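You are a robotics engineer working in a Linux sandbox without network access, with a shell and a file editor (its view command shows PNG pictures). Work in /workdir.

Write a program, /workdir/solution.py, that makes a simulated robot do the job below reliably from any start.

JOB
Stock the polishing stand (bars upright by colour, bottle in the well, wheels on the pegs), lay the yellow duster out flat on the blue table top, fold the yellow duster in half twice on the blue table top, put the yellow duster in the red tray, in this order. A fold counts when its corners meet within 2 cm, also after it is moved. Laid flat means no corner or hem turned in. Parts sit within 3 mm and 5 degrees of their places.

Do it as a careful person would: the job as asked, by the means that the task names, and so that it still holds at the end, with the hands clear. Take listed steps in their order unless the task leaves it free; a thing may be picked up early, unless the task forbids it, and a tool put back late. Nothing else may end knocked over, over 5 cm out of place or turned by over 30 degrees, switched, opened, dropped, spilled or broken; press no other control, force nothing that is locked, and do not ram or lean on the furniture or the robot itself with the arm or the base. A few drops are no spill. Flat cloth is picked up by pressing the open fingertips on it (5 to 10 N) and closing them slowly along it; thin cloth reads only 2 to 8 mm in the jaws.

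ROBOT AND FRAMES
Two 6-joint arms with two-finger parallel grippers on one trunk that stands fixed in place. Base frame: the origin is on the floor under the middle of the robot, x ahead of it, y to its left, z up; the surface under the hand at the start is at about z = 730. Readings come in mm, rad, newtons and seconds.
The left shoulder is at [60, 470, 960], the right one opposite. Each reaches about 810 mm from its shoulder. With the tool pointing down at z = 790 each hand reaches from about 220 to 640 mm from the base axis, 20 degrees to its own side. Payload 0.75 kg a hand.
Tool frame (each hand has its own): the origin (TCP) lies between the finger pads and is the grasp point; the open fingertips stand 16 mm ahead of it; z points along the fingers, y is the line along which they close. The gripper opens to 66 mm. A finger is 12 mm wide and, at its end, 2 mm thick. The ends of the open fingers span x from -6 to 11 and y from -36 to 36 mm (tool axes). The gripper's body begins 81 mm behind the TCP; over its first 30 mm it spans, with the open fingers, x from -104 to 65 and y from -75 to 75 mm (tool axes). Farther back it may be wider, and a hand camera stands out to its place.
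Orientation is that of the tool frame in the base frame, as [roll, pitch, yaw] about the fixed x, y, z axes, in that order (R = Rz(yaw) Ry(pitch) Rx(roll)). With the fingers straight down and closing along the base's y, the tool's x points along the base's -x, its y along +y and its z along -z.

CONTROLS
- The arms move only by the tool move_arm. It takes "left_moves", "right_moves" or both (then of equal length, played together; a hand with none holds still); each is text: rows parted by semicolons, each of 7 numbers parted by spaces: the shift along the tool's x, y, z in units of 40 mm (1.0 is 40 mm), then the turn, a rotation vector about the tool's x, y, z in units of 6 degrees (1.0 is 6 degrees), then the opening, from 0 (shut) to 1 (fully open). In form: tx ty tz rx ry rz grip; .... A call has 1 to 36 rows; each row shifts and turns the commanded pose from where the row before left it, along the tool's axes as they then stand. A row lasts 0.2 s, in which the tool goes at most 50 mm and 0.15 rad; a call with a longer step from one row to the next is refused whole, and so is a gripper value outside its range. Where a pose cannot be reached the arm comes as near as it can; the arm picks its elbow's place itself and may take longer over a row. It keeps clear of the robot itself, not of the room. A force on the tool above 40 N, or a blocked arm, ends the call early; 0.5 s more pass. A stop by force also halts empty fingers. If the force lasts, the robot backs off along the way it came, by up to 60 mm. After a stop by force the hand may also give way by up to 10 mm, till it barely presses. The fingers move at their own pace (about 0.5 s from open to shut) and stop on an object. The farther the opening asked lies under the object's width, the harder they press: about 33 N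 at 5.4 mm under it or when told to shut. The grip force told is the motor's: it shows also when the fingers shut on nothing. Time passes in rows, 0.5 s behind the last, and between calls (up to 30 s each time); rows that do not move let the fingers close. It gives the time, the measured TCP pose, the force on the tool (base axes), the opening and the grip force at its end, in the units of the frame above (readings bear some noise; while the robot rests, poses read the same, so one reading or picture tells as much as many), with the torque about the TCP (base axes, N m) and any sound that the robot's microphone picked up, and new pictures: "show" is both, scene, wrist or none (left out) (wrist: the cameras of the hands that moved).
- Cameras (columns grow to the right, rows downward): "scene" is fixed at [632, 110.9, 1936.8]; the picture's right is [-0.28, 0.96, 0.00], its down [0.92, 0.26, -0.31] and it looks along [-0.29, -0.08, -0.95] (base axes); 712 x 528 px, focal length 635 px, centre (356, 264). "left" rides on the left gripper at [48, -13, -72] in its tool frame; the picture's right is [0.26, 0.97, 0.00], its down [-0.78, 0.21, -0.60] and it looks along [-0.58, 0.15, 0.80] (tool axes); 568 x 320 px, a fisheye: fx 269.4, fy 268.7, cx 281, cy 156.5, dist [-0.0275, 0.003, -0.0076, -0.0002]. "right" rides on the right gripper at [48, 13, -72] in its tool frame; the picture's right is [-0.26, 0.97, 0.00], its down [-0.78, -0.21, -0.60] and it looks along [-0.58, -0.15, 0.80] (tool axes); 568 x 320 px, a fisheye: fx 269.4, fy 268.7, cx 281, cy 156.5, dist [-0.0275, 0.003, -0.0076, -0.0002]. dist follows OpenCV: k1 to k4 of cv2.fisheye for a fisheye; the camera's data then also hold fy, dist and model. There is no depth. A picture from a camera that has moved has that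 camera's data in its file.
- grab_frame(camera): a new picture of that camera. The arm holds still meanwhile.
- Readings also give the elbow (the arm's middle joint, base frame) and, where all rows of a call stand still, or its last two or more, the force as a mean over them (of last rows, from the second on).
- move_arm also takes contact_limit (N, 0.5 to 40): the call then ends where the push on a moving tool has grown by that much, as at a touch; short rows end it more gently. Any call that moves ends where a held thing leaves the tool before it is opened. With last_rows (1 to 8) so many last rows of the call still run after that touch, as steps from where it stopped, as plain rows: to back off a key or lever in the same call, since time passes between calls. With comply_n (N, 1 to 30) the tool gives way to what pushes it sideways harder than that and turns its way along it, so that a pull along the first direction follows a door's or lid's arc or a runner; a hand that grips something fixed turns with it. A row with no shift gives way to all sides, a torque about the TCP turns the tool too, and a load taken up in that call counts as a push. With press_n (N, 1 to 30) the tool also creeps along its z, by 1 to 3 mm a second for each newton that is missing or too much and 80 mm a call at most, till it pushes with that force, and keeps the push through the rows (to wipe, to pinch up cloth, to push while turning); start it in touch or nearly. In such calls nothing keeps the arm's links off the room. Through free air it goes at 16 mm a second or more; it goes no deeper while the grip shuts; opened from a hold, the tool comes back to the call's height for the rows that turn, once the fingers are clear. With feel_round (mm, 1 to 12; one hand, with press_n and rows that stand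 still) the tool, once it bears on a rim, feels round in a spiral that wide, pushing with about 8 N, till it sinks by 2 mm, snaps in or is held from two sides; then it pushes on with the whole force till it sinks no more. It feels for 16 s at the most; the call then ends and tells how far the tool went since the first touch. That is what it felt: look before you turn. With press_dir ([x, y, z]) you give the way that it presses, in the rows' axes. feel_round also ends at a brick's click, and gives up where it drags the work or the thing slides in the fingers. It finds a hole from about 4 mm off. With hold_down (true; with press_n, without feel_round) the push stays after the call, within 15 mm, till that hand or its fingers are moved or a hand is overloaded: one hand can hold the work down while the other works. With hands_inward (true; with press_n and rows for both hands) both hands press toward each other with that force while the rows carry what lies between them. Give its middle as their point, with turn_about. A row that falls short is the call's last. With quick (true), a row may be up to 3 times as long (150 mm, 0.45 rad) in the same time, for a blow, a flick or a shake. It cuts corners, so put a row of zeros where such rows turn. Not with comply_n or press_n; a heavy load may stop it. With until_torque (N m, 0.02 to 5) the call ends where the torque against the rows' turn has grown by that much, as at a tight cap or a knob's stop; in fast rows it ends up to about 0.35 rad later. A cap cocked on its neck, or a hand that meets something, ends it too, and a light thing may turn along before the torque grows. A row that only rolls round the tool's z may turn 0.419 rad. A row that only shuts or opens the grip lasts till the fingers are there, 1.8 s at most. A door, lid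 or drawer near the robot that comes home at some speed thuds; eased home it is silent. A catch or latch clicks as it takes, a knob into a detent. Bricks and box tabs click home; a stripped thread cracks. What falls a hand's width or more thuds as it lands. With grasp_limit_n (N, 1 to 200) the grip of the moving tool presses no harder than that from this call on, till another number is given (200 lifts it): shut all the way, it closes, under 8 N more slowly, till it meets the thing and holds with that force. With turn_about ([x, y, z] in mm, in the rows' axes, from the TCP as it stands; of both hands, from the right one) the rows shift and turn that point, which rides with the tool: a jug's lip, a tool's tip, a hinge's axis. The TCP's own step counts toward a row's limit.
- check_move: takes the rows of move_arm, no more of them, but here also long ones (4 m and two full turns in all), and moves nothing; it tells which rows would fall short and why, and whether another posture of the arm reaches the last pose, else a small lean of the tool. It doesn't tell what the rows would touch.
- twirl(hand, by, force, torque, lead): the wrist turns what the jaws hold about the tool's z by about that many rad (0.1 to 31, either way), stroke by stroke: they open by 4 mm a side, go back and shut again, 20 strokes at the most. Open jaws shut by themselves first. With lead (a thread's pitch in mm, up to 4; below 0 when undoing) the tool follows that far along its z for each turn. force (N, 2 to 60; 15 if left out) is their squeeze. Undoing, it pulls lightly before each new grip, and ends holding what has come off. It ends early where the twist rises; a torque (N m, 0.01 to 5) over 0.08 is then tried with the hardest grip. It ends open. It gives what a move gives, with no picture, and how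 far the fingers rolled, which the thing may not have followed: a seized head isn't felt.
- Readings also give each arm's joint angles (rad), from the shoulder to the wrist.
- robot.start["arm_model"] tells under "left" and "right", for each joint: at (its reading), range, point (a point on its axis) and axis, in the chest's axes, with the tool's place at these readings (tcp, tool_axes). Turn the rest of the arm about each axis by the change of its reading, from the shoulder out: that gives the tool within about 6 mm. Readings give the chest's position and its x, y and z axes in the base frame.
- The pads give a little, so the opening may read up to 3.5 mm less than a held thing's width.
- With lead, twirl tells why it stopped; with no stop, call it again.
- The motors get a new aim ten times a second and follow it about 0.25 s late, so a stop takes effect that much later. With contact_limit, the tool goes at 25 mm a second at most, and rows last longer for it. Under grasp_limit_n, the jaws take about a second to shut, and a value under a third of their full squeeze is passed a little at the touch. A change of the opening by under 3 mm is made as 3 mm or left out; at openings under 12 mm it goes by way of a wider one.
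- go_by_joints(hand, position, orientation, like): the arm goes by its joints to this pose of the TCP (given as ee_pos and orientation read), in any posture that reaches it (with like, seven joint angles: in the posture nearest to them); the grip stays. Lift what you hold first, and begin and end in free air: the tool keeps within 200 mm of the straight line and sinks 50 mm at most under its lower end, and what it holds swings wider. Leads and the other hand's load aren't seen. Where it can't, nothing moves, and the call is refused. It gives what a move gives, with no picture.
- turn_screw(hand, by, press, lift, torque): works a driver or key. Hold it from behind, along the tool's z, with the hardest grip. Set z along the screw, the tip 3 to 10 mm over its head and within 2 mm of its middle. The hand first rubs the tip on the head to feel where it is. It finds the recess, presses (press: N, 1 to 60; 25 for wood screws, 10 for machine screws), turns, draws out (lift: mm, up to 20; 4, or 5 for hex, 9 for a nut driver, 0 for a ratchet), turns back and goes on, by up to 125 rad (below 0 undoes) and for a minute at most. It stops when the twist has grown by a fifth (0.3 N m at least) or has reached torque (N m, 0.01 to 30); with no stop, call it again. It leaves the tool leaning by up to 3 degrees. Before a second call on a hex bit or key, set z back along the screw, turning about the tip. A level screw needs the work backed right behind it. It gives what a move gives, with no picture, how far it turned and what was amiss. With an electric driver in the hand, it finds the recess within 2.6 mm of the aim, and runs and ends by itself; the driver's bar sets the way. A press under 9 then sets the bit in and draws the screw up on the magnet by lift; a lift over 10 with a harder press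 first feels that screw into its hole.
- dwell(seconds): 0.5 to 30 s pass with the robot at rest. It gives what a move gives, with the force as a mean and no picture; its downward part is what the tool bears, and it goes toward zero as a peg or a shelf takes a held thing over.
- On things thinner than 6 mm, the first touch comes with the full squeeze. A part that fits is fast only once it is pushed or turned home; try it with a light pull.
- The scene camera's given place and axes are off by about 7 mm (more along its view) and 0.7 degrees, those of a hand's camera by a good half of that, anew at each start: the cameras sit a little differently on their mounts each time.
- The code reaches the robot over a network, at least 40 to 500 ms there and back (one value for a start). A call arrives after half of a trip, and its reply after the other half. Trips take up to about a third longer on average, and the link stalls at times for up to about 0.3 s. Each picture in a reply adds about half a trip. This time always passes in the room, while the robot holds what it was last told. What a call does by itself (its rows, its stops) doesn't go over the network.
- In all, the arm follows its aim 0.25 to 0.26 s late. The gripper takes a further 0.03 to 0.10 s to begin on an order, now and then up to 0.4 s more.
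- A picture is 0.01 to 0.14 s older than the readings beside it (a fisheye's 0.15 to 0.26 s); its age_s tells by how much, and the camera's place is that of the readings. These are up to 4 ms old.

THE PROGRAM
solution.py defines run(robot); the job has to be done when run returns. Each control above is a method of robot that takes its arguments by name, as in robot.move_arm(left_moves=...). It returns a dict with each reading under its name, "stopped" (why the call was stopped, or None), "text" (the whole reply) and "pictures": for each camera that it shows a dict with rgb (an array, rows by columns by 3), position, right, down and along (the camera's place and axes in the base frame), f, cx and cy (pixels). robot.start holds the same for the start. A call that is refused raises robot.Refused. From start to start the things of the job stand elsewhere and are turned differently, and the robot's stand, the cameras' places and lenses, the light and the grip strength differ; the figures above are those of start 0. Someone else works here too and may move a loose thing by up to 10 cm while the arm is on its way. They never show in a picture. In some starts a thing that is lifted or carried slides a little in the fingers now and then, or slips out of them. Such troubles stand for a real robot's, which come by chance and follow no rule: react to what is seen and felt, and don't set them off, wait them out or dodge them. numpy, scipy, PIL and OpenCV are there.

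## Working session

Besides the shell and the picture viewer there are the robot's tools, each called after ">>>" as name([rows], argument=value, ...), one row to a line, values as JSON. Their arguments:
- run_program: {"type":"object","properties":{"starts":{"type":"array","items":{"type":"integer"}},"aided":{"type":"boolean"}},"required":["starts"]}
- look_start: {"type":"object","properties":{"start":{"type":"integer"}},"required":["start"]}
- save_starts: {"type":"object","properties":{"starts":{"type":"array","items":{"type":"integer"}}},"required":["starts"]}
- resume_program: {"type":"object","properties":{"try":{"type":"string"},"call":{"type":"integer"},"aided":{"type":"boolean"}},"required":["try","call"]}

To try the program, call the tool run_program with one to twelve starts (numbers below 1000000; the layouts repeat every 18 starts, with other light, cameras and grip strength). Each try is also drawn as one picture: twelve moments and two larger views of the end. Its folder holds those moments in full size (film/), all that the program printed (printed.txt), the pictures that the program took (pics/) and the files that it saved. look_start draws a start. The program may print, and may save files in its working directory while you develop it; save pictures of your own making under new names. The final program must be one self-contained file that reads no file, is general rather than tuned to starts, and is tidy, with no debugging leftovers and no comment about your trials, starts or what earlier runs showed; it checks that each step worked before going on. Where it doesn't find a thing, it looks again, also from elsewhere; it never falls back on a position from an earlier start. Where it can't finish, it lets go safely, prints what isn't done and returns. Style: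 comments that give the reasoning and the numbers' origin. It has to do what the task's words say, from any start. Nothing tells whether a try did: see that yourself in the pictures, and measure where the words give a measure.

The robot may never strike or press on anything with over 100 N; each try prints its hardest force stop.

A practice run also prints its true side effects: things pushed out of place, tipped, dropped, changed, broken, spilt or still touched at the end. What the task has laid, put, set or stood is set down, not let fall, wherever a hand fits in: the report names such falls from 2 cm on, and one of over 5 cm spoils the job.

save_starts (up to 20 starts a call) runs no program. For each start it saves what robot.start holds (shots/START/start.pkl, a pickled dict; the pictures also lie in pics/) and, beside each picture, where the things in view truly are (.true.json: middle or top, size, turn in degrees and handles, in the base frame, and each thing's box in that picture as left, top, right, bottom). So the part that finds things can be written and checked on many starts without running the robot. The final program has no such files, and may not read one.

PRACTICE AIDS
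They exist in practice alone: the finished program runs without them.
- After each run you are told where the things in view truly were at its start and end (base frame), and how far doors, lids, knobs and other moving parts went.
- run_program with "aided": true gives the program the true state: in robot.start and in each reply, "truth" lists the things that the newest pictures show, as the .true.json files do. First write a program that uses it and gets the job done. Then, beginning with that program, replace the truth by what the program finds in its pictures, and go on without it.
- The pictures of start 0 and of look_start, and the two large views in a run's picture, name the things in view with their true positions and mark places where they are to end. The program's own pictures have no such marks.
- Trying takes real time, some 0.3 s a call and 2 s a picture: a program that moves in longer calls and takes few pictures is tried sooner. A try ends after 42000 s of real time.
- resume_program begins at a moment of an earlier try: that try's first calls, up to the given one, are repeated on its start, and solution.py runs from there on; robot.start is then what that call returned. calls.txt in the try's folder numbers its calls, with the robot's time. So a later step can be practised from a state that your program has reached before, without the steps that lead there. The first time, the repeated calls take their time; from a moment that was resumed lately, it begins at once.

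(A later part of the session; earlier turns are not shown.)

```bash
cd /workdir/dev && cat > t33.py <<'E'
from off import *
fs=[f for f in sorted(glob.glob('/workdir/runs/0[2-4]*/v*.pkl')) if int(f[-7:-4])>200]
out=[]
for f in fs:
    d=pickle.load(open(f,'rb'))
    if d['name']!='scene':
        r=d['rgb'].astype(int); y=((r[...,0]>r[...,2]+50)&(r[...,1]>r[...,2]+30)).mean()
        if y>0.06: out.append((f[14:],round(y,2),d['p'].round().tolist()))
for o in out: print(o)
E
python3 t33.py | tail -n 40
```

```text
('029_start7/v226.pkl', np.float64(0.07), [312.0, -122.0, 934.0])
('030_start8/v203.pkl', np.float64(0.07), [267.0, 44.0, 888.0])
('030_start8/v205.pkl', np.float64(0.08), [272.0, 62.0, 873.0])
('031_start0/v272.pkl', np.float64(0.17), [470.0, 248.0, 869.0])
('031_start0/v274.pkl', np.float64(0.08), [511.0, 348.0, 819.0])
('031_start0/v276.pkl', np.float64(0.16), [452.0, -124.0, 835.0])
('031_start0/v288.pkl', np.float64(0.15), [506.0, 343.0, 822.0])
('031_start0/v302.pkl', np.float64(0.08), [531.0, 367.0, 820.0])
('031_start0/v314.pkl', np.float64(0.09), [456.0, -130.0, 808.0])
('031_start0/v322.pkl', np.float64(0.15), [475.0, -116.0, 835.0])
('032_start0/v277.pkl', np.float64(0.23), [484.0, 235.0, 825.0])
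('032_start0/v280.pkl', np.float64(0.08), [506.0, 347.0, 823.0])
('032_start0/v293.pkl', np.float64(0.16), [181.0, -57.0, 1041.0])
('032_start0/v296.pkl', np.float64(0.13), [181.0, -56.0, 1042.0])
('032_start0/v299.pkl', np.float64(0.12), [181.0, -55.0, 1042.0])
('032_start0/v302.pkl', np.float64(0.14), [181.0, -55.0, 1042.0])
('032_start0/v305.pkl', np.float64(0.15), [182.0, -55.0, 1042.0])
('032_start0/v308.pkl', np.float64(0.17), [182.0, -55.0, 1042.0])
('032_start0/v311.pkl', np.float64(0.16), [182.0, -55.0, 1042.0])
('032_start0/v314.pkl', np.float64(0.14), [182.0, -55.0, 1042.0])
('032_start0/v317.pkl', np.float64(0.12), [182.0, -55.0, 1041.0])
('032_start0/v320.pkl', np.float64(0.15), [182.0, -55.0, 1041.0])
('036_start0/v311.pkl', np.float64(0.31), [321.0, 17.0, 851.0])
('036_start0/v316.pkl', np.float64(0.37), [349.0, 11.0, 819.0])
('036_start0/v318.pkl', np.float64(0.33), [340.0, -7.0, 819.0])
('036_start0/v321.pkl', np.float64(0.3), [324.0, 16.0, 857.0])
('036_start0/v326.pkl', np.float64(0.15), [509.0, 287.0, 891.0])
('036_start0/v331.pkl', np.float64(0.22), [509.0, 266.0, 813.0])
('036_start0/v333.pkl', np.float64(0.15), [520.0, 281.0, 814.0])
('036_start0/v336.pkl', np.float64(0.16), [511.0, 288.0, 888.0])
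('036_start0/v341.pkl', np.float64(0.11), [419.0, 75.0, 1019.0])
('036_start0/v343.pkl', np.float64(0.11), [415.0, 73.0, 1025.0])
('039_start12/v271.pkl', np.float64(0.14), [363.0, 198.0, 894.0])
('039_start17/v374.pkl', np.float64(0.14), [371.0, 383.0, 905.0])
('039_start17/v376.pkl', np.float64(0.15), [345.0, 91.0, 900.0])
('039_start17/v393.pkl', np.float64(0.13), [380.0, 366.0, 909.0])
('039_start17/v395.pkl', np.float64(0.16), [335.0, 84.0, 903.0])
('045_start0/v282.pkl', np.float64(0.14), [366.0, 274.0, 906.0])
('045_start0/v299.pkl', np.float64(0.1), [425.0, 185.0, 902.0])
('045_start0/v301.pkl', np.float64(0.17), [301.0, -18.0, 905.0])
```

```bash
cd /workdir/dev && python3 -c "
from off import *
fs=['036_start0/v311','036_start0/v321','039_start17/v374','039_start17/v376','045_start0/v282','045_start0/v301']
show([img(load('/workdir/runs/%s.pkl'%f),1.5) for f in fs],2,1,fs)"
```

```text
(no output)
```

View /workdir/v/a.png

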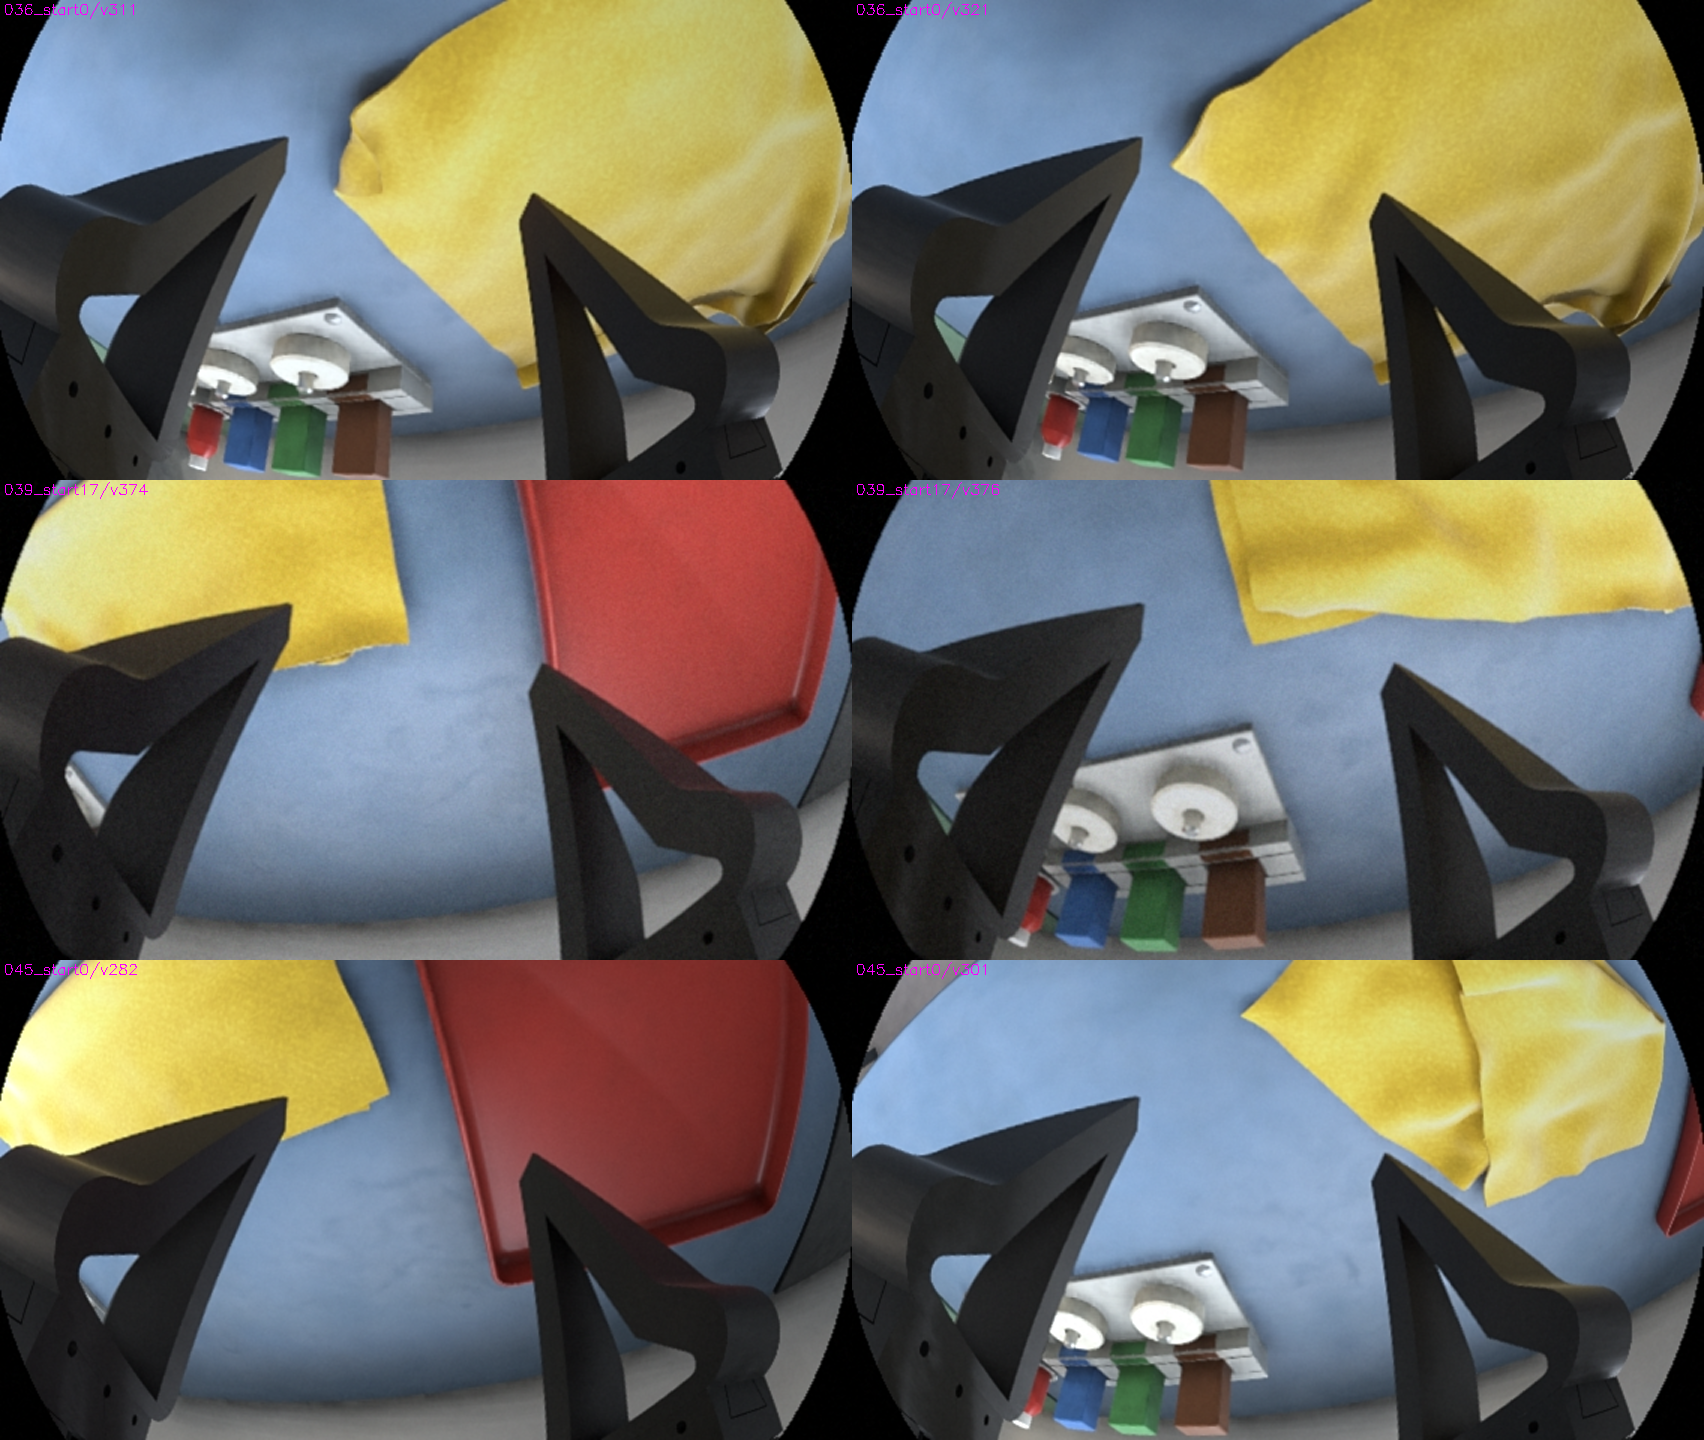

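```bash
cd /workdir/dev && cat > t34.py <<'E'
from off import *
def hp(v):
    g=np.log(v.rgb@np.array([.3,.4,.3],np.float32)+8); return cv2.GaussianBlur(g,(0,0),0.7)-cv2.GaussianBlur(g,(0,0),2.5)
def sweep(a,b,hs,win=4):
    A,B=hp(a),hp(b); pix=np.indices(a.clear.shape)[::-1].transpose(1,2,0); out=[]
    bl=lambda x: cv2.GaussianBlur(x,(0,0),win)
    for h in hs:
        px=b.project(a.lift(pix,h)).astype(np.float32); W=cv2.remap(B,px[...,0],px[...,1],cv2.INTER_LINEAR)
        out.append(bl(A*W)/np.sqrt(bl(A*A)*bl(W*W)+1e-12))
    out=np.array(out); return hs[out.argmax(0)],out.max(0)
ims=[]
for p,q in [('036_start0/v311','036_start0/v316'),('036_start0/v326','036_start0/v331'),('031_start0/v272','031_start0/v274')]:
    a,b=load('/workdir/runs/%s.pkl'%p),load('/workdir/runs/%s.pkl'%q)
    H,C=sweep(a,b,np.arange(-6,30,0.5)); y=a.painted('yellow')
    print(p,a.pose.p,b.pose.p,np.percentile(C[y],[25,50,75]).round(2).tolist(),hp(a)[grown(y,-8)].std(),hp(a)[20:80,100:200].std())
    ims+=[img(a),img(b),cv2.applyColorMap(np.clip((H+6)*7,0,255).astype(np.uint8),cv2.COLORMAP_TURBO)[...,::-1]*(C>0.4)[...,None]]
show(ims,3)
E
python3 t34.py
```

```text
036_start0/v311 [321.1  17.4 850.6] [348.8  11.1 818.5] [0.12, 0.22, 0.36] 0.010181833 0.0035077422
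036_start0/v326 [508.7 287.2 891.5] [509.4 265.9 813.4] [0.16, 0.26, 0.39] 0.015247349 0.013187974
031_start0/v272 [469.7 248.4 868.5] [511.  347.8 819.1] [0.2, 0.3, 0.43] 0.010242183 0.010729589
```

View /workdir/v/a.png

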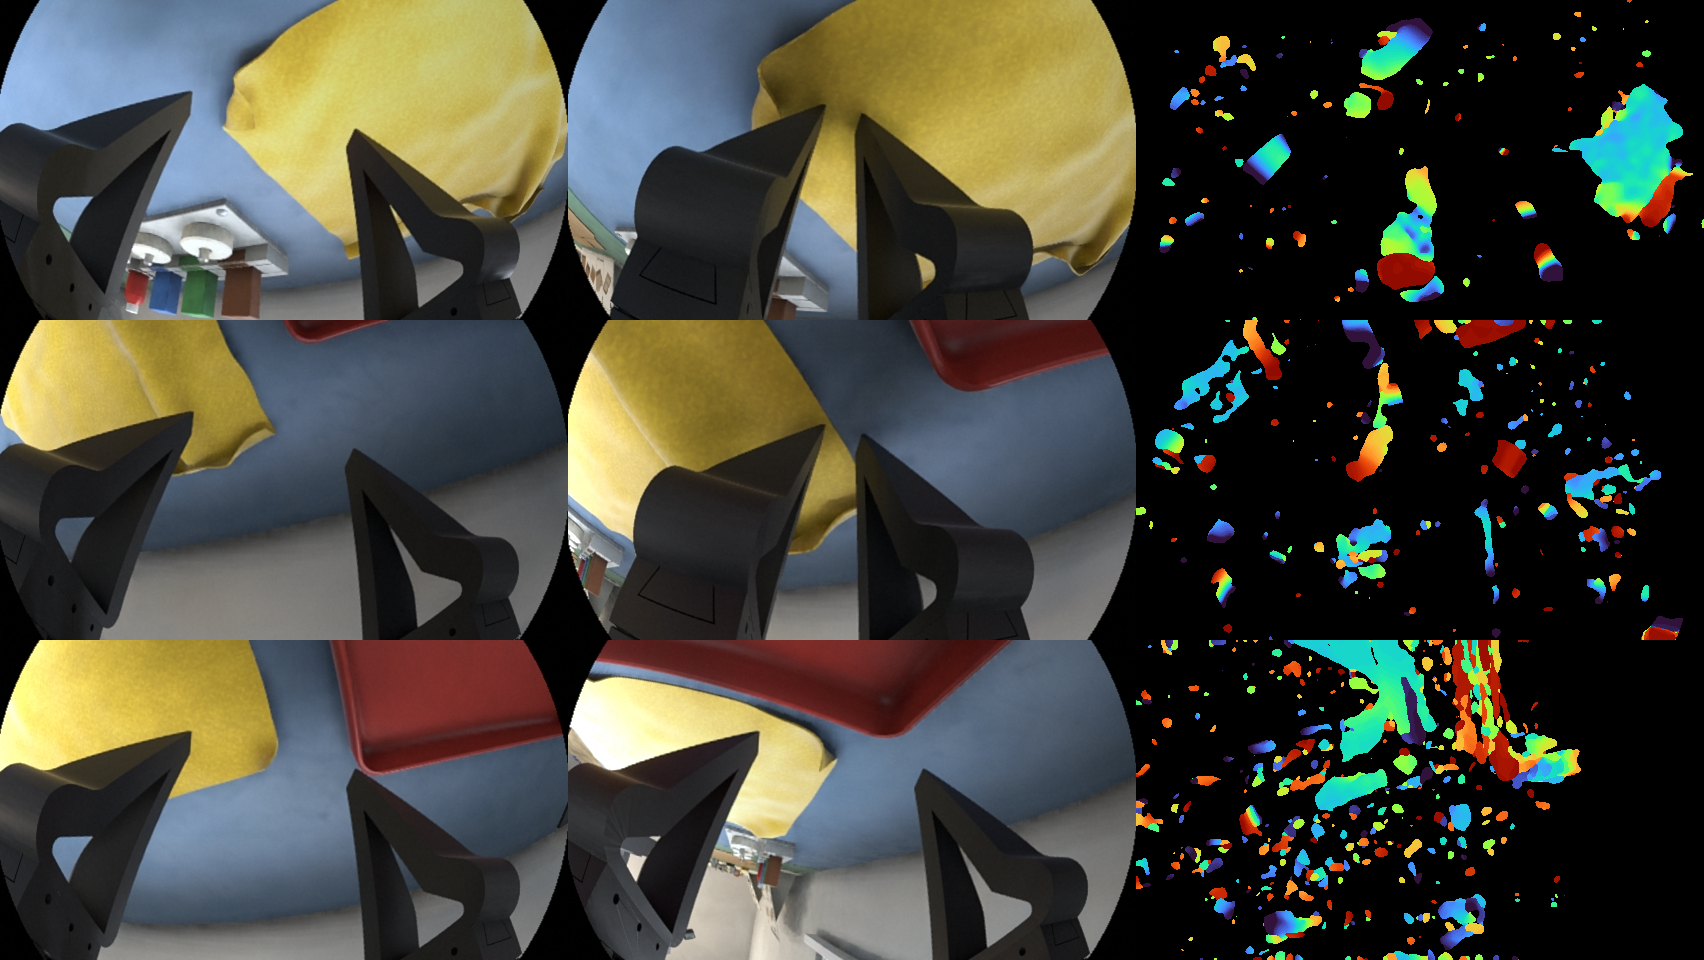

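```bash
cd /workdir && for r in 021_start4 039_start12 039_start17 039_start2; do echo == $r; awk '/FLAT/{f=1} f||FILENAME~/021/' runs/$r/out.txt | grep -v "CHECKPOINT\|RECT\|File\|\^\|~" | sed -E 's/^\[([0-9]+) [^]]*\]/\1/; s/ +/ /g; s/, /,/g; s/CLOTH //; s/sides \[[^]]*\]//' | cut -c1-150 | head -n 26; done; grep "SPREAD" runs/045_start0/out.txt | tail -n 1; grep "SPREAD" runs/039_start17/out.txt | tail -n 1;  grep "pressed" runs/045_start0/out.txt | tail -n 4; cat dev/main_e2.py | head -40
```

```text
== 021_start4
0 resumed /workdir/runs/020_start4/ck240.pkl 0.75
241 start [[539,-41,6],[250,-35,6],[251,248,18],[540,253,1]]  top 18.00 open 0.98
241 quad [[257.5510061528687,-36.598335181755274],[250.15920353672286,250.57300058255527],[542.1708146158029,254.68300733013865],[545.0780672608092,-3
245 pressed left [ 2.4 -2.2 2.2] [-3.3 2.6 11. ] lean 0.00
246 pinched left [ 3.5 -2.5 2.2] [-3. 2.2 9.4] 2.60
250 pressed right [ 3.4 2. -0.3] [-7. -8.1 9.8] lean 0.00
251 pinched right [ 4.2 3.8 -0.2] [2.5 2. 8.8] 3.00
252 pinched! [[527,-43,4],[268,-33,5],[273,256,17],[528,251,1]]  top 18.00 open 0.88
254 hung! [[493,-36,18],[472,-32,19],[471,256,24],[483,251,21]]  top 167.00 open 0.11
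256 laid [[421,-47,9],[419,-39,3],[424,253,1],[430,247,1]]  top 34.00 open 0.49
260 fold1 [[422,-47,9],[419,-39,3],[424,253,1],[431,247,1]]  top 17.00 open 0.50
260 {(1,0): 9,(3,2): 9}
260 quad [[281.3891137135682,-38.48378334539437],[288.28331669041523,255.30517977346523],[433.4193415375542,251.42480225842056],[427.01984223369243,-4
264 pressed left [ 0.2 -2.5 3.3] [-1.7 2.5 10.4] lean 0.00
265 pinched left [ 1.4 -4. 3.3] [-2.8 3.6 8.7] 3.70
266 pinched! [[424,-36,10],[423,-31,3],[455,216,1],[460,208,1]]  top 41.00 open 0.45
268 hung! [[438,45,24],[430,51,23],[431,50,30],[425,73,31]]  top 169.00 open 0.09
270 laid [[444,104,9],[436,106,4],[435,114,3],[441,126,1]]  top 44.00 open 0.25
274 fold2 [[445,103,8],[437,106,3],[436,113,2],[442,126,1]]  top 43.00 open 0.26
274 {(1,0): 9,(2,0): 13,(2,1): 7,(3,0): 23,(3,1): 21,(3,2): 14}
== 039_start12
249 FLAT
249 spots [386.6 149.3] [384. -95.1]
253 pressed right [386.5 -93.5 732.4] [2.4 1.5 2.4] [-2. -2.9 11.7] heading 89.81 lean 0.00
254 pinched right [1.7 2.6 2.2] [-1.4 -1.9 9.1] 2.50
258 pressed left [390.4 147.7 730.5] [ 3.6 -1.4 0.6] [-5.9 5.8 10.8] heading -90.19 lean 0.00
259 pinched left [ 4.8 -3.7 0.7] [-0.5 1.8 9.9] 2.10
260 pinched! [[519,-136,6],[527,156,1],[270,172,6],[278,-107,1]]  top 19.00 open 0.88
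262 hung! [[505,-119,12],[512,160,3],[499,162,3],[467,-86,33]]  top 150.00 open 0.16
264 laid [[437,-127,5],[435,166,2],[430,165,1],[373,-104,9]]  top 32.00 open 0.48
269 fold_across [[443,-123,7],[435,165,2],[429,165,1],[378,-106,6]]  top 21.00 open 0.51
269 GAPS {(2,1): 6,(3,0): 67} (array([361.6,23.3]),array([ 1.,-0.]),array([151.6,292.8]))
272 spot [361.6 20.2]
276 pressed left [365. 18.1 731.3] [ 3.1 -1.9 1.4] [-2.6 4.9 11.8] heading -0.03 lean 0.00
277 pinched left [ 2.5 -2.7 1.6] [-3.1 5.6 8.5] 8.40
278 pinched! [[461,-91,5],[438,143,1],[427,157,1],[385,-109,12]]  top 29.00 open 0.47
279 STOP stopped in row 13 (left hand): the held thing left the tool; the comma
279 Traceback (most recent call last):
 step(cloth); w.release()
 self.carry(arm,[at(spot,150),at(end - (run - 10) * Y,160),at(end - run * Y,HALF_HANG + 8)],0.0,15)
 self.bear({arm: self.carried(arm,[reaching(arm,*row) for row in zip(points,headings)])})
 raise Lost
<run_path>.Lost

== 039_start17
352 FLAT
352 spots [406.5 338.9] [393.9 94.1]
356 pressed right [396.5 98.9 735.3] [2.3 4.4 5.1] [-3.3 -5. 9.7] heading 87.35 lean 30.00
357 pinched right [3.1 6.6 5.2] [-0.5 -1.2 9.5] 7.00
361 pressed left [409.2 337.5 732.6] [ 2.5 -1.3 2.6] [-0.2 2.1 12.8] heading -92.65 lean 0.00
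362 pinched left [ 2.5 -2. 2.5] [-0.7 0.8 8.1] 2.70
363 pinched! [[535,360,10],[278,365,11],[264,76,1],[512,65,1]]  top 16.00 open 0.88
365 hung! [[532,380,18],[494,352,1],[512,78,1],[517,95,23]]  top 144.00 open 0.20
367 laid [[438,365,19],[444,329,10],[418,66,5],[399,80,2]]  top 33.00 open 0.43
372 fold_across [[441,361,18],[446,324,9],[418,65,5],[398,79,2]]  top 22.00 open 0.47
372 GAPS {(1,0): 37,(3,2): 24} (array([365.6,216.3]),array([ 1. ,-0.1]),array([131. ,299.4]))
377 spot [365.2 213.3]
381 pressed left [367.8 212.4 732.6] [ 2.5 -0.8 2.6] [-1.4 2.5 14.3] heading -6.34 lean 0.00
382 STOP stopped in row 4 (left hand): the held thing left the tool; the comman
382 pinched left [ 2.8 -1.9 2.7] [-1.5 0.4 4. ] 12.90
383 pinched! [[452,336,21],[450,315,8],[420,68,5],[400,83,2]]  top 27.00 open 0.42
385 hung! [[454,337,17],[450,316,7],[420,65,5],[401,79,2]]  top 25.00 open 0.44
387 laid [[454,337,17],[450,316,7],[420,65,5],[401,79,2]]  top 25.00 open 0.44
391 fold_along [[454,337,17],[450,316,7],[420,65,5],[401,79,2]]  top 25.00 open 0.44
391 GAPS {(1,0): 21,(3,2): 24} (array([366.8,208.7]),array([ 1. ,-0.2]),array([128.9,286.1]))
400 pressed left [392.3 347.1 732.6] [ 2.3 -1. 2.7] [-2.6 1.3 13.4] heading -9.35 lean 0.00
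401 pinched left [ 0.2 -23.7 2.9] [-4.4 4.4 10.1] 10.90
402 pinched! [[445,339,30],[447,320,10],[420,66,5],[400,80,2]]  top 32.00 open 0.42
404 hung! [[502,447,179],[415,407,1],[438,203,9],[451,234,3]]  top 194.00 open 0.32
409 into_tray [[518,579,11],[423,408,28],[424,240,10],[467,301,3]]  top 39.00 open 0.46
409 GAPS {(3,2): 75} (array([449.2,420.4]),array([ 0.9,-0.4]),array([139.2,325.8]))
== 039_start2
282 FLAT
282 spots [397.1 247.1] [386.9 6. ]
286 pressed right [388.7 8.2 733. ] [1.7 2.1 3. ] [-4.4 -5.4 10. ] heading 87.89 lean 0.00
287 pinched right [1.9 2.7 3.1] [-1.6 -2.9 9.3] 1.90
291 pressed left [397.6 246.6 731. ] [ 0.4 -0.4 1. ] [-4.4 3.6 14. ] heading -92.11 lean 0.00
292 pinched left [ 2.3 -1.7 0.8] [-2.3 0.5 8.6] 0.00
292 Traceback (most recent call last):
 step(cloth); w.release()
 apart = self.pinch_both(*pair[1:])
 self.pinch(arm,pose,span)
 self.check_hold(arm)
 raise Lost
<run_path>.Lost

[260 594s 1085w] SPREAD? CLOTH [[264, -89, 1], [545, -70, 6], [533, 223, 4], [248, 204, 1]] sides [282, 293, 286, 293] top 11.00 open 0.97
[352 935s 1790w] SPREAD? CLOTH [[547, 358, 11], [263, 358, 15], [256, 77, 1], [529, 66, 1]] sides [284, 281, 273, 293] top 15.00 open 0.96
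[264 605s 1097w] pressed left [392.6 186.6 732.3] [ 1.  -1.5  2.3] [-4.1  4.2 11.5] heading -86.44 lean 0.00
[269 625s 1183w] pressed right [404.5 -51.  733.3] [2.4 3.  3.3] [-5.4 -6.5 10.3] heading 93.56 lean 0.00
[287 678s 1319w] pressed left [371.   88.6 732.4] [-0.1  0.4  2.4] [-2.2  2.7 12.7] heading 0.81 lean 0.00
[306 727s 1443w] pressed left [444.  192.6 732.6] [ 2.6 -2.1  2.7] [-5.3  4.4 10.9] heading -32.19 lean 0.00
def run(robot):
    w = restore(Spreader, robot, resumed(robot))
    try:
        cloth, c = report(w, 'start'); q = quad(cloth); note('quad', q.tolist())
        y = q[:, 1].mean(); arms = ((w.left, 1), (w.right, -1))
        a, b = (q[1] + q[2]) / 2, (q[0] + q[3]) / 2; u = unit(a - b); heads = {}
        for arm, side, p in ((w.left, 1, a), (w.right, -1, b)):
            pose = w.pinch_pose(arm, p - side * 24 * u, np.arctan2(u[1], u[0]), 20 * DEG)
            heads[arm] = attitude(pose)[0]
            w.pinch(arm, pose)
        cloth_truth(w, 'pinched!')
        apart = norm(tips(w.left) - tips(w.right))
        w.carry({arm: [tips(arm) + 150 * UP, at((490, y + side * apart / 2), 160)] for arm, side in arms}, speed=15, headings=heads)
        cloth_truth(w, 'hung!')
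        lay(w, arms, y, apart, 495, 300, 135, heads, speed=15); cloth_truth(w, 'laid')
        w.release()
        cloth, c = report(w, 'fold1'); note(gaps(c)); q = quad(cloth); note('quad', q.tolist())
        a, b = (q[0] + q[1]) / 2, (q[2] + q[3]) / 2; u = unit(b - a); arm = w.left
        pose = w.pinch_pose(arm, (a + b) / 2, np.arctan2(u[1], u[0]), 6 * DEG); heads = {arm: attitude(pose)[0]}
        w.pinch(arm, pose); cloth_truth(w, 'pinched!')
        p = tips(arm)[:2]; v = np.array([-u[1], u[0]])
        w.carry({arm: [at(p, 150), at(p - 60 * v, 160)]}, speed=15, headings=heads); cloth_truth(w, 'hung!')
        L, run_ = 135, 200; sweep = run_ - L + 25
        st = [(8, L + 12), (sweep, L - 35), (sweep + 0.62 * (run_ - sweep), 0.5 * L), (run_ - 18, 25), (run_, 10)]
        w.carry({arm: [at(p + (s - 60) * v, h) for s, h in st]}, speed=15, headings=heads); cloth_truth(w, 'laid')
        w.release()
        cloth, c = report(w, 'fold2'); note(gaps(c))
    except Exception:
        note(traceback.format_exc())
```

```bash
cd /workdir/dev && cat > t35.py <<'E'
from off import *
def rect(f,c,half=75,res=0.25,h=3):
    v=load('/workdir/runs/%s.pkl'%f); xs=np.arange(c[0]-half,c[0]+half,res); ys=np.arange(c[1]-half,c[1]+half,res)
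    P=np.stack([*np.meshgrid(xs,ys,indexing='ij'),np.full((len(xs),len(ys)),730.+h)],-1); px=v.project(P).astype(np.float32)
    im=cv2.remap(v.rgb,px[...,0],px[...,1],cv2.INTER_CUBIC); g=im@np.array([.3,.4,.3],np.float32)
    im=np.clip(im+2.0*(g-cv2.GaussianBlur(g,(0,0),30))[...,None],0,255).astype(np.uint8)
    for k in range(0,600,40): cv2.line(im,(k,0),(k,8),(255,0,255)); cv2.line(im,(0,k),(8,k),(255,0,255))
    for t in v.truth or []:
        if t['name']=='yellow duster':
            for k,q in enumerate(t['own_corners']):
                p=v.lift(v.project(np.array(q)),h); u=(int((p[1]-ys[0])/res),int((p[0]-xs[0])/res)); cv2.circle(im,u,3,(255,0,255),-1); cv2.putText(im,'%d:%d'%(k,q[2]-730),(u[0]+4,u[1]-3),0,.5,(255,0,255),1)
    return im
if __name__=='__main__':
  show([rect('036_start0/v311',(340,0)),rect('036_start0/v321',(340,0)),rect('039_start17/v376',(390,120)),rect('045_start0/v301',(380,70)),rect('031_start0/v272',(520,200)),rect('045_start0/v299',(440,110))],3)
E
python3 t35.py
```

```text
(no output)
```

View /workdir/v/a.png

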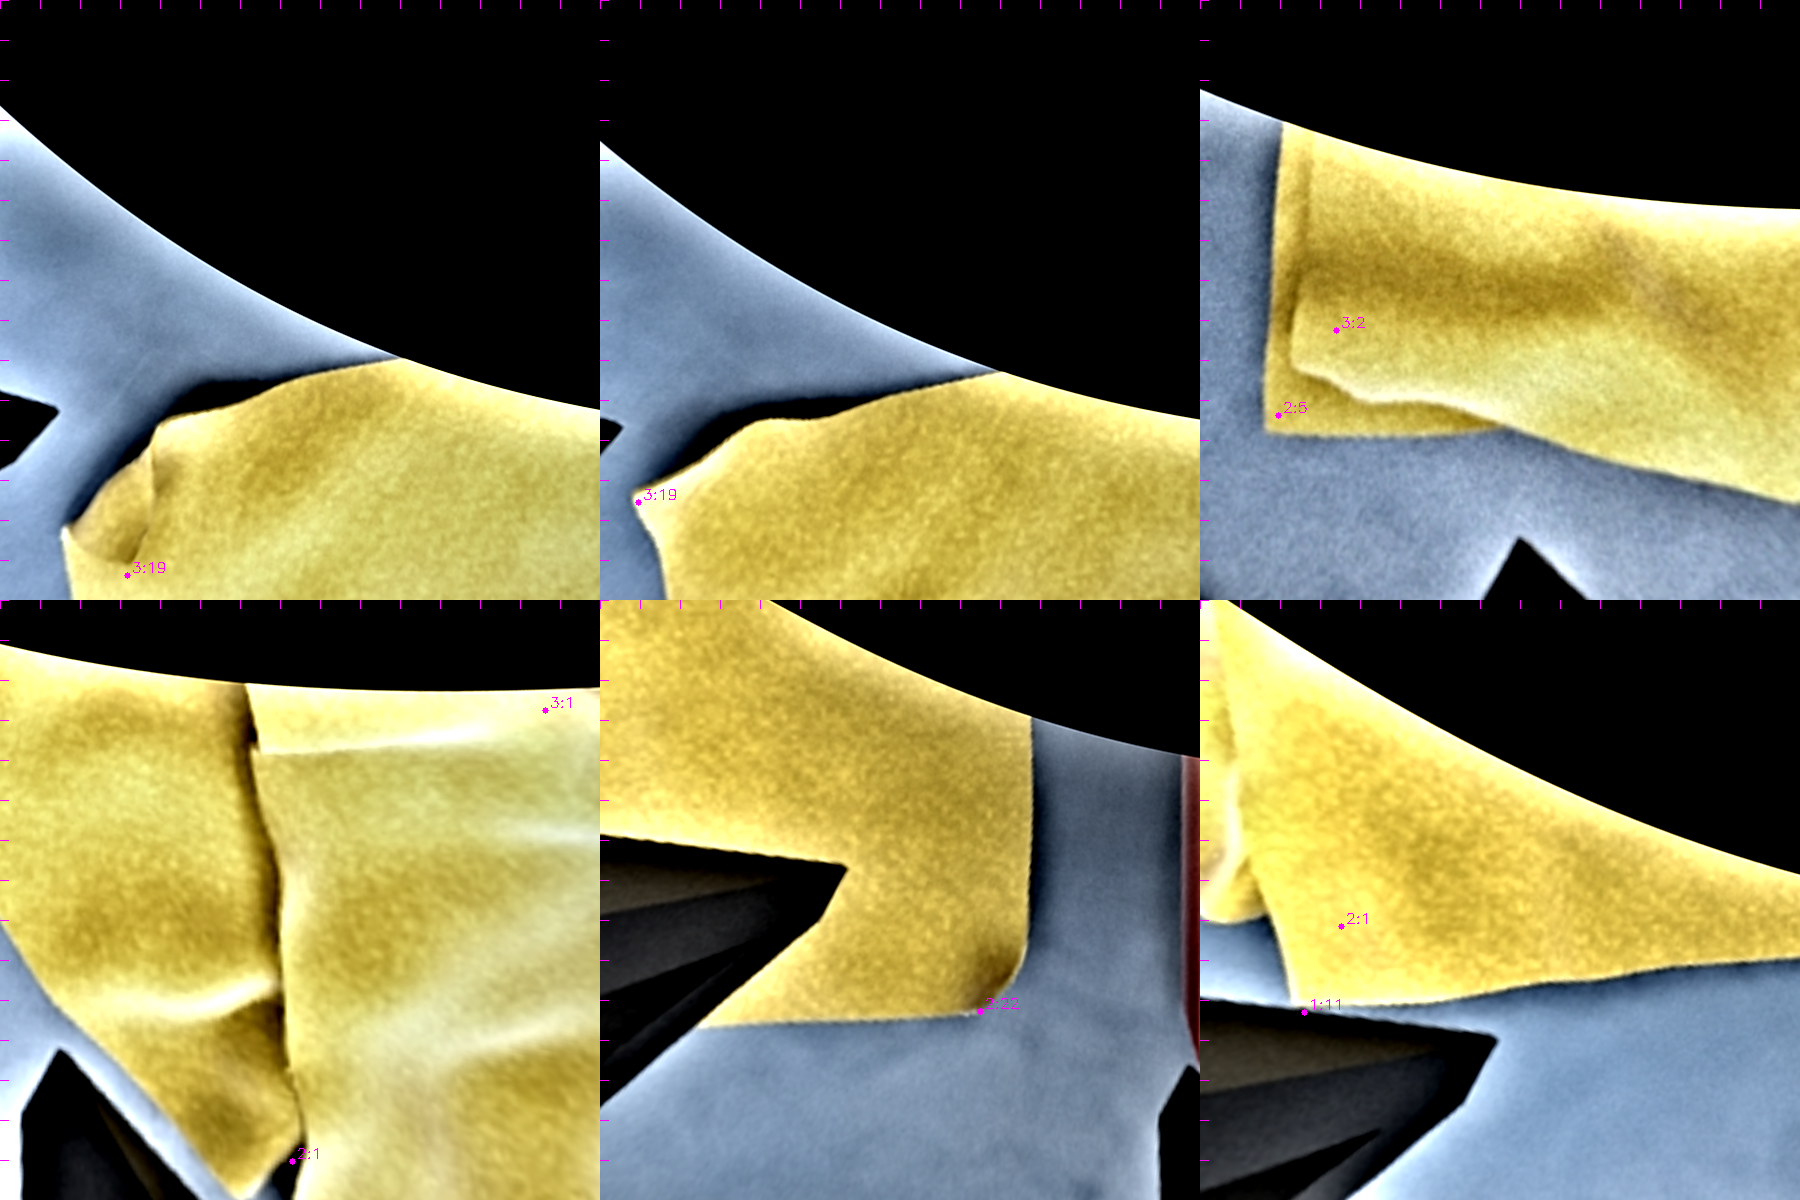

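```bash
cd /workdir/dev && cat > t36.py <<'E'
import glob,re,numpy as np,collections
seen=set(); H=collections.Counter(); Z=collections.Counter()
for f in sorted(glob.glob('/workdir/runs/0[2-4]*/out.txt')):
    for l in open(f):
        m=re.search(r'(SPREAD\S*|start|FLAT) CLOTH (\[\[.*?\]\]).*open (\S+)',l)
        if m and m.group(3)!='None' and float(m.group(3))>0.9:
            C=np.array(eval(m.group(2)),float)
            for k in range(4):
                a,b,o=C[k-1],C[k-3],C[k-2]
                if abs(np.linalg.norm(a-o)-290)<8 and abs(np.linalg.norm(b-o)-290)<8:
                    d=290*2-np.linalg.norm((C[k]-a)[:2])-np.linalg.norm((C[k]-b)[:2])
                    key=(k,int(d/2**.5),int(C[k,2]))
                    if key not in seen and (key[1]>6 or key[2]>8): seen.add(key)
for k in range(4): print(k,sorted((d,z) for kk,d,z in seen if kk==k))
E
python3 t36.py; python3 - <<'E'
import json,glob
t=json.load(open(glob.glob('/workdir/shots/0/pics/*scene.true.json')[0])); t=t if isinstance(t,list) else t.get('things',t)
print([x for x in t if x['name']=='yellow duster'])
E
```

```text
0 [(17, 5)]
1 [(11, 2), (19, 14), (39, 20)]
2 [(5, 18), (8, 1), (18, 1), (25, 1), (50, 1)]
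3 [(21, 1), (48, 2), (48, 10), (49, 6), (50, 2), (50, 3), (51, 2), (54, 2), (57, 3), (60, 1), (68, 1), (69, 1), (72, 1), (75, 1)]
[{'name': 'yellow duster', 'centre': [505.0, 97.0, 750.0], 'corners': [[442.0, 60.0, 760.0], [508.0, -37.0, 733.0], [595.0, 180.0, 740.0], [557.0, 225.0, 731.0]], 'top_z': 799.0, 'own_corners': [[527.0, 59.0, 731.0], [508.0, -37.0, 733.0], [458.0, 104.0, 799.0], [561.0, 197.0, 731.0]], 'lies_open': 0.3, 'box': [295, 359, 425, 461]}]
```

```bash
cd /workdir
grep -n "def viewpoint" -A22 src/*.py | cut -d- -f2- | head -40; grep -n "def look" -A28 src/30_world.py; cat src/45_room.py
```

```text
src/30_world.py:250:    def viewpoint(self, arm, target, yaw, lean, lowest=150.0):
251-        """The nearest pose in reach whose camera has `target` in the free part of its picture."""
252-        R = hand_turn(yaw, lean)
253-        sight = R @ unit(np.array([-0.4, -0.08 * np.sign(self.given[arm.name].p[1]), 0.92]))
254-        for distance in range(150, 560, 20):
255-            pose = Pose(target - distance * sight - R @ self.given[arm.name].p, R)
256-            if (pose.p[2] > TABLE_Z + lowest and arm.room(pose) > 0.03 and pose.p[0] > PLATFORM_X + 60
257-                    and pose.p[0] < self.table.p[0] + TABLE_HALF[0] - 150):
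258-                return pose
259-        return None
260-
261-    def calibrate(self):
262-        self.park()
263-        if not any(self.find_table_and_stand(self.look()) for _ in range(3)):
264-            raise Failed("the stand and the table were not found")
265-        # Views of the stand that differ in heading and lean separate the joints' errors;
266-        # views along the table's edges carry the fit into the rest of the left arm's work space.
267-        plans = {self.right: [(0, 0), (50, 10), (-45, 0), (80, 25), (10, -20), (25, 30)],
268-                 self.left: [(-55, 20), (-85, 30), (-30, 35), (-110, 20), (-65, 40)]}
269-        for arm, turns in plans.items():
270-            views, seen = [], 0
271-            for yaw, lean in turns:
272-                pose = self.viewpoint(arm, self.stand.p, yaw * DEG, lean * DEG)
114:    def look(self, arm=None):
115-        """A new picture from an arm's camera, or from the scene camera."""
116-        name = arm.name if arm else "scene"
117-        picture = self.robot.grab_frame(camera=name)["pictures"][name]
118-        read_q = arm.read_q if arm else None
119-        view = View(picture, self.camera_pose(arm, read_q, self.errors))
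120-        view.arm, view.read_q = arm, read_q
121-        if arm:
122-            rows, columns = np.indices(view.clear.shape)
123-            view.clear = np.hypot(columns - view.lens.centre[0], rows - view.lens.centre[1]) < 265   # the lens's rim
124-            for body in finger_bodies(arm.width):
125-                view.cover(arm.pose(body), 3)
126-        else:
127-            for body in arm_bodies(self.left) + arm_bodies(self.right):
128-                view.cover(body, 0)
129-            view.cover(box_points(-240, PLATFORM_X, -590, 590, PLATFORM_Z - 60, PLATFORM_Z), 0)
130-        if name not in self.references:
131-            self.references[name] = view.table_chroma(self.over_table(view.spots(), -10))
132-        view.reference = self.references[name]
133-        return view
134-
135-    def over_table(self, points, margin=0.0):
136-        """Which points lie over the blue top, widened by `margin`; till that is found, right ahead."""
137-        if "table" not in self.given:
138-            return (np.abs(points[..., :2] - (450, 100)) < (200, 400)).all(-1)
139-        return (np.abs(self.table.inv()(points)[..., :2]) < TABLE_HALF + margin).all(-1)
140-
141-    def seen_from(self, view, thing, errors=None):
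142-        """The camera's pose in a thing's frame."""
# ---------------------------------------------------------------- keeping the hand clear

TIP_X = 3.4                             # the middle of the fingertips along the tool's x
FLIGHT = 105.0                          # over the table; the tallest thing, the bottle in its well, is 86


def spaced(*ranges):
    return np.array(list(itertools.product(*(np.linspace(a, b, int((b - a) / 14) + 2) if b > a else [a]
                                             for a, b in ranges))))


# The gripper's body as described, and a box round the camera.
HAND_BODY = np.vstack([spaced((-104, 65), (-75, 75), (-81, -81)), spaced((30, 72), (-34, 34), (-61, -61)),
                       spaced((72, 72), (-34, 34), (-110, -75)), spaced((65, 65), (-75, 75), (-125, -95)),
                       spaced((-104, -104), (-40, 40), (-125, -95)), spaced((45, 45), (-40, 40), (-200, -140))])


def hand_points(width):
    """Points on the hand in the tool frame. The fingers widen and thicken from their tips on."""
    fingers = [(x, side * (width / 2 + out), TIP - up) for up in range(0, 76, 6) for side in (-1, 1)
               for x in (-1.4 - 0.19 * up, 8.2 + 0.15 * up) for out in (0.0, 2 + 0.6 * up)]
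    return np.vstack([fingers, HAND_BODY])


class Columns:
    """Obstacles as upright columns: (pose, half sizes, rounding, top over the table) each."""

    def __init__(self, columns):
        self.middles = np.array([pose.p[:2] for pose, *_ in columns])
        self.turns = np.exp(-1j * np.array([pose.yaw for pose, *_ in columns]))
        self.halves, self.radii, self.tops = (np.array([column[k] for column in columns], float) for k in (1, 2, 3))

    def clearance(self, points):
        local = ((points[:, None, :2] - self.middles) @ (1, 1j)) * self.turns
        dx, dy = np.abs(local.real) - self.halves[:, 0], np.abs(local.imag) - self.halves[:, 1]
        aside = np.hypot(dx.clip(0), dy.clip(0)) + np.maximum(dx, dy).clip(None, 0) - self.radii
        over = points[:, 2:] - TABLE_Z - self.tops
        return (np.hypot(aside.clip(0), over.clip(0)) + np.maximum(aside, over).clip(None, 0)).min()


class Pilot(Finder):
    """Moves the hands between the things."""

    def obstacles(self, but=None):
        stand = self.stand
        columns = [(on_table(PLATFORM_X - 500, 0), (500, 590), 0, PLATFORM_Z - TABLE_Z),
                   (self.table * Pose((TABLE_HALF[0] + 470, 0, 0)), (500, 2000), 0, 2000),    # the wall's rails
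                   (stand * Pose((np.mean(RACK[:2]), np.mean(RACK[2:]), 0)),
                    (np.ptp(RACK[:2]) / 2, np.ptp(RACK[2:]) / 2), 0, RACK_TOP),
                   (stand * Pose((*WELL, 0)), (0, 0), WELL_RADIUS, RACK_TOP)]
        columns += [(stand * Pose((*peg, 0)), (0, 0), 5, PEG_TOP) for peg in PEGS]
        columns += [(self.tray * Pose(R=rot_z(k * np.pi / 2)) * Pose((TRAY_HALF - 3, 0, 0)), (3, TRAY_HALF), 0, TRAY_RIM)
                    for k in range(4)]
        for part in self.loose + self.seated:
            if part is but:
                continue
            top = part.points[:, 2].max() - TABLE_Z
            if part.upright and part.kind != "bar":
                columns.append((part.pose, (0, 0), SHAPES[part.kind][:, 0].max(), top))
            else:
                (x, y), size, angle = cv2.minAreaRect(part.points[:, :2].astype(np.float32))
                columns.append((on_table(x, y, angle * DEG), np.divide(size, 2), 0, top))
        return Columns(columns)

    def fly(self, arm, goal, load=np.zeros((0, 3)), opening=None, but=None):
        """Swing to a goal, by the lowest arc that keeps the hand and its load (tool frame) clear."""
        columns, here = self.obstacles(but), arm.pose
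        points = np.vstack([hand_points(max(arm.width, opening or 0)), load])
        enough = min(15.0, columns.clearance(here(points)) - 3, columns.clearance(goal(points)) - 3)
        ways = []
        for height in (0, FLIGHT + 10, FLIGHT + 50, FLIGHT + 100):
            a, b = (pose.raised(max(0.0, TABLE_Z + height - pose(points)[:, 2].min())) for pose in (here, goal))
            path = (line(here, a) if a.p[2] > here.p[2] else []) + arm.swing(b, a)
            path += line(b, goal) if b.p[2] > goal.p[2] else []
            ways.append((min(columns.clearance(pose(points)) for pose in path), path))
            if ways[-1][0] > enough:
                break
        return self.play({arm: max(ways, key=lambda way: way[0])[1]}, None if opening is None else {arm: opening})
```

```bash
cd /workdir && cat >> dev/exp.py <<'E'
def scan(w, arm, a, b, count, yaw=0., lean=-20., height=150.):
    views = []
    for k, p in enumerate(np.linspace(a, b, count)):
        pose = Pose(at(p, height), hand_turn(yaw * DEG, lean * DEG))
        if arm.room(pose) < 0.02: note('no room', p); continue
        w.fly(arm, pose, opening=66) if not views else w.go(arm, pose)
        views.append(w.look(arm))
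    w.park(arm); return views
def queued():
    lines = open('/workdir/dev/queue.txt').read().strip().split('\n')
    open('/workdir/dev/queue.txt', 'w').write('\n'.join(lines[1:]) + '\n'); note('JOB', lines[0]); return lines[0]
E
cat > dev/main_k1.py <<'E'
def fold2(w, cloth, span=56, inset=None, bias=0., lean=0., dx=0., L=HALF_HANG):
    arm = w.left; middle, ahead, size = cloth.frame(); across = left_of(ahead)
    spot = cloth.chord(middle + 20 * ahead, across, 35)[0] - 20 * ahead + bias * across + dx * ahead
    if inset is not None: spot = spot - (size[0] / 2 - inset) * ahead
    note('spot', spot)
    w.pinch(arm, w.pinch_pose(arm, spot, ahead, span=span), span); cloth_truth(w, 'pinched!')
    end, run = np.array([spot[0] + 10, w.bed[1] + 110]), L + 70
    w.carry(arm, [at(spot, L + 15), at(end - (run - 10) * Y, L + 25), at(end - run * Y, L + 8)], 0.0, 15); cloth_truth(w, 'hung!')
    w.carry(arm, [at(end - (run - step) * Y, height + 2) for step, height in laying(run, L)], 0.0, 17); cloth_truth(w, 'laid')
    w.let_go(arm); w.release()
    cloth, c = report(w, 'fold2'); note('GAPS', gaps(c), cloth.frame()); return cloth
def run(robot):
    w = restore(Folder, robot, resumed(robot))
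    try:
        job = queued(); cloth = w.duster(); cloth_truth(w, 'start')
        exec(job, globals(), dict(w=w, cloth=cloth))
    except Exception:
        note(traceback.format_exc())
E
./b.sh main_k1; cat >> dev/resume.txt <<'E'
045_start0/ck280.pkl
E
cat > dev/queue.txt <<'E'
scan(w, w.left, (400, -80), (400, 240), 8, 0, -15, 150); fold2(w, cloth, 56); scan(w, w.left, (400, 20), (400, 240), 6, 0, -15, 150)
fold2(w, cloth, 66)
fold2(w, cloth, 46)
fold2(w, cloth, 56, 18, L=175)
E
grep -n "^28[01]\|^ *28[01]" runs/045_start0/calls.txt | cut -c1-120
```

```text
280:280 659.3 s grab_frame
281:281 663.7 s move_arm
```

>>> resume_program(try="045_start0", call=280, aided=true)

```text
start 0: the program ran to its end; ended at 739 s after 37 calls; force stops 0; side effects: none; picture: runs/046_start0/film.png
truly, at the start (base frame, mm): compound bar middle [380.0, -221.0, 766.0], turned -118.0 degrees; compound bar middle [386.0, -277.0, 766.0], turned 44.0 degrees; compound bar middle [316.0, 28.0, 766.0], turned 109.0 degrees; felt wheel middle [332.0, -69.0, 739.0], turned 58.0 degrees; felt wheel middle [305.0, -216.0, 739.0], turned 76.0 degrees; felt wheel middle [303.0, -331.0, 739.0], turned 110.0 degrees; polish bottle middle [433.0, -381.0, 770.0], turned -48.0 degrees; yellow duster middle [505.0, 97.0, 750.0], its own corners [[527.0, 59.0, 731.0], [508.0, -37.0, 733.0], [458.0, 104.0, 799.0], [561.0, 197.0, 731.0]], 30% lying open; blue table top top [493.0, 80.0, 730.0], turned 90.0 degrees; red tray top [450.0, 375.0, 734.0], turned 90.0 degrees; red tray middle [450.0, 375.0, 742.0], turned -90.0 degrees
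truly, at the end (base frame, mm): compound bar middle [562.0, -142.0, 774.0], turned -91.0 degrees; compound bar middle [563.0, -201.0, 774.0], turned 90.0 degrees; compound bar middle [563.0, -263.0, 774.0], turned 90.0 degrees; felt wheel middle [500.0, -146.0, 747.0], turned 20.0 degrees; felt wheel middle [500.0, -314.0, 747.0], turned 47.0 degrees; felt wheel middle [500.0, -230.0, 747.0], turned 88.0 degrees; polish bottle middle [561.0, -330.0, 778.0], turned -1.0 degrees; yellow duster middle [382.0, 139.0, 737.0], its own corners [[442.0, 61.0, 737.0], [455.0, 78.0, 740.0], [466.0, 88.0, 731.0], [445.0, 67.0, 731.0]], 27% lying open; blue table top top [493.0, 80.0, 730.0], turned 90.0 degrees; red tray top [450.0, 375.0, 734.0], turned 90.0 degrees; brown spares box left lid wing middle [332.0, -685.0, 731.0], turned to 0.0 degrees (shut 90.0, open 0.0); white tray middle [192.0, 682.0, 740.0], turned 0.0 degrees; brown spares box lid middle [428.0, -688.0, 731.0], turned to 0.0 degrees (shut 90.0, open 0.0); brown spares box lid flap middle [428.0, -587.0, 731.0], turned to 0.0 degrees (shut 90.0, open 0.0); brown spares box left back ear middle [322.0, -795.0, 731.0], turned to 0.0 degrees (shut 90.0, open 0.0); brown spares box back wall middle [428.0, -795.0, 731.0], turned to -0.0 degrees (shut 90.0, open 0.0)
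truly, parts that move: brown spares box left lid wing turns from 90 (shut) to 0 (open) degrees: 0 at the start, 0 to 0 on the way, 0 at the end; brown spares box lid flap turns from 90 (shut) to 0 (open) degrees: 0 at the start, 0 to 0 on the way, 0 at the end; brown spares box lid turns from 90 (shut) to 0 (open) degrees: 0 at the start, 0 to 0 on the way, 0 at the end; brown spares box left back ear turns from 90 (shut) to 0 (open) degrees: 0 at the start, 0 to 0 on the way, 0 at the end; brown spares box back wall turns from 90 (shut) to 0 (open) degrees: -0 at the start, -0 to -0 on the way, -0 at the end; brown spares box right lid wing turns from 90 (shut) to 0 (open) degrees: 0 at the start, 0 to 0 on the way, 0 at the end
```

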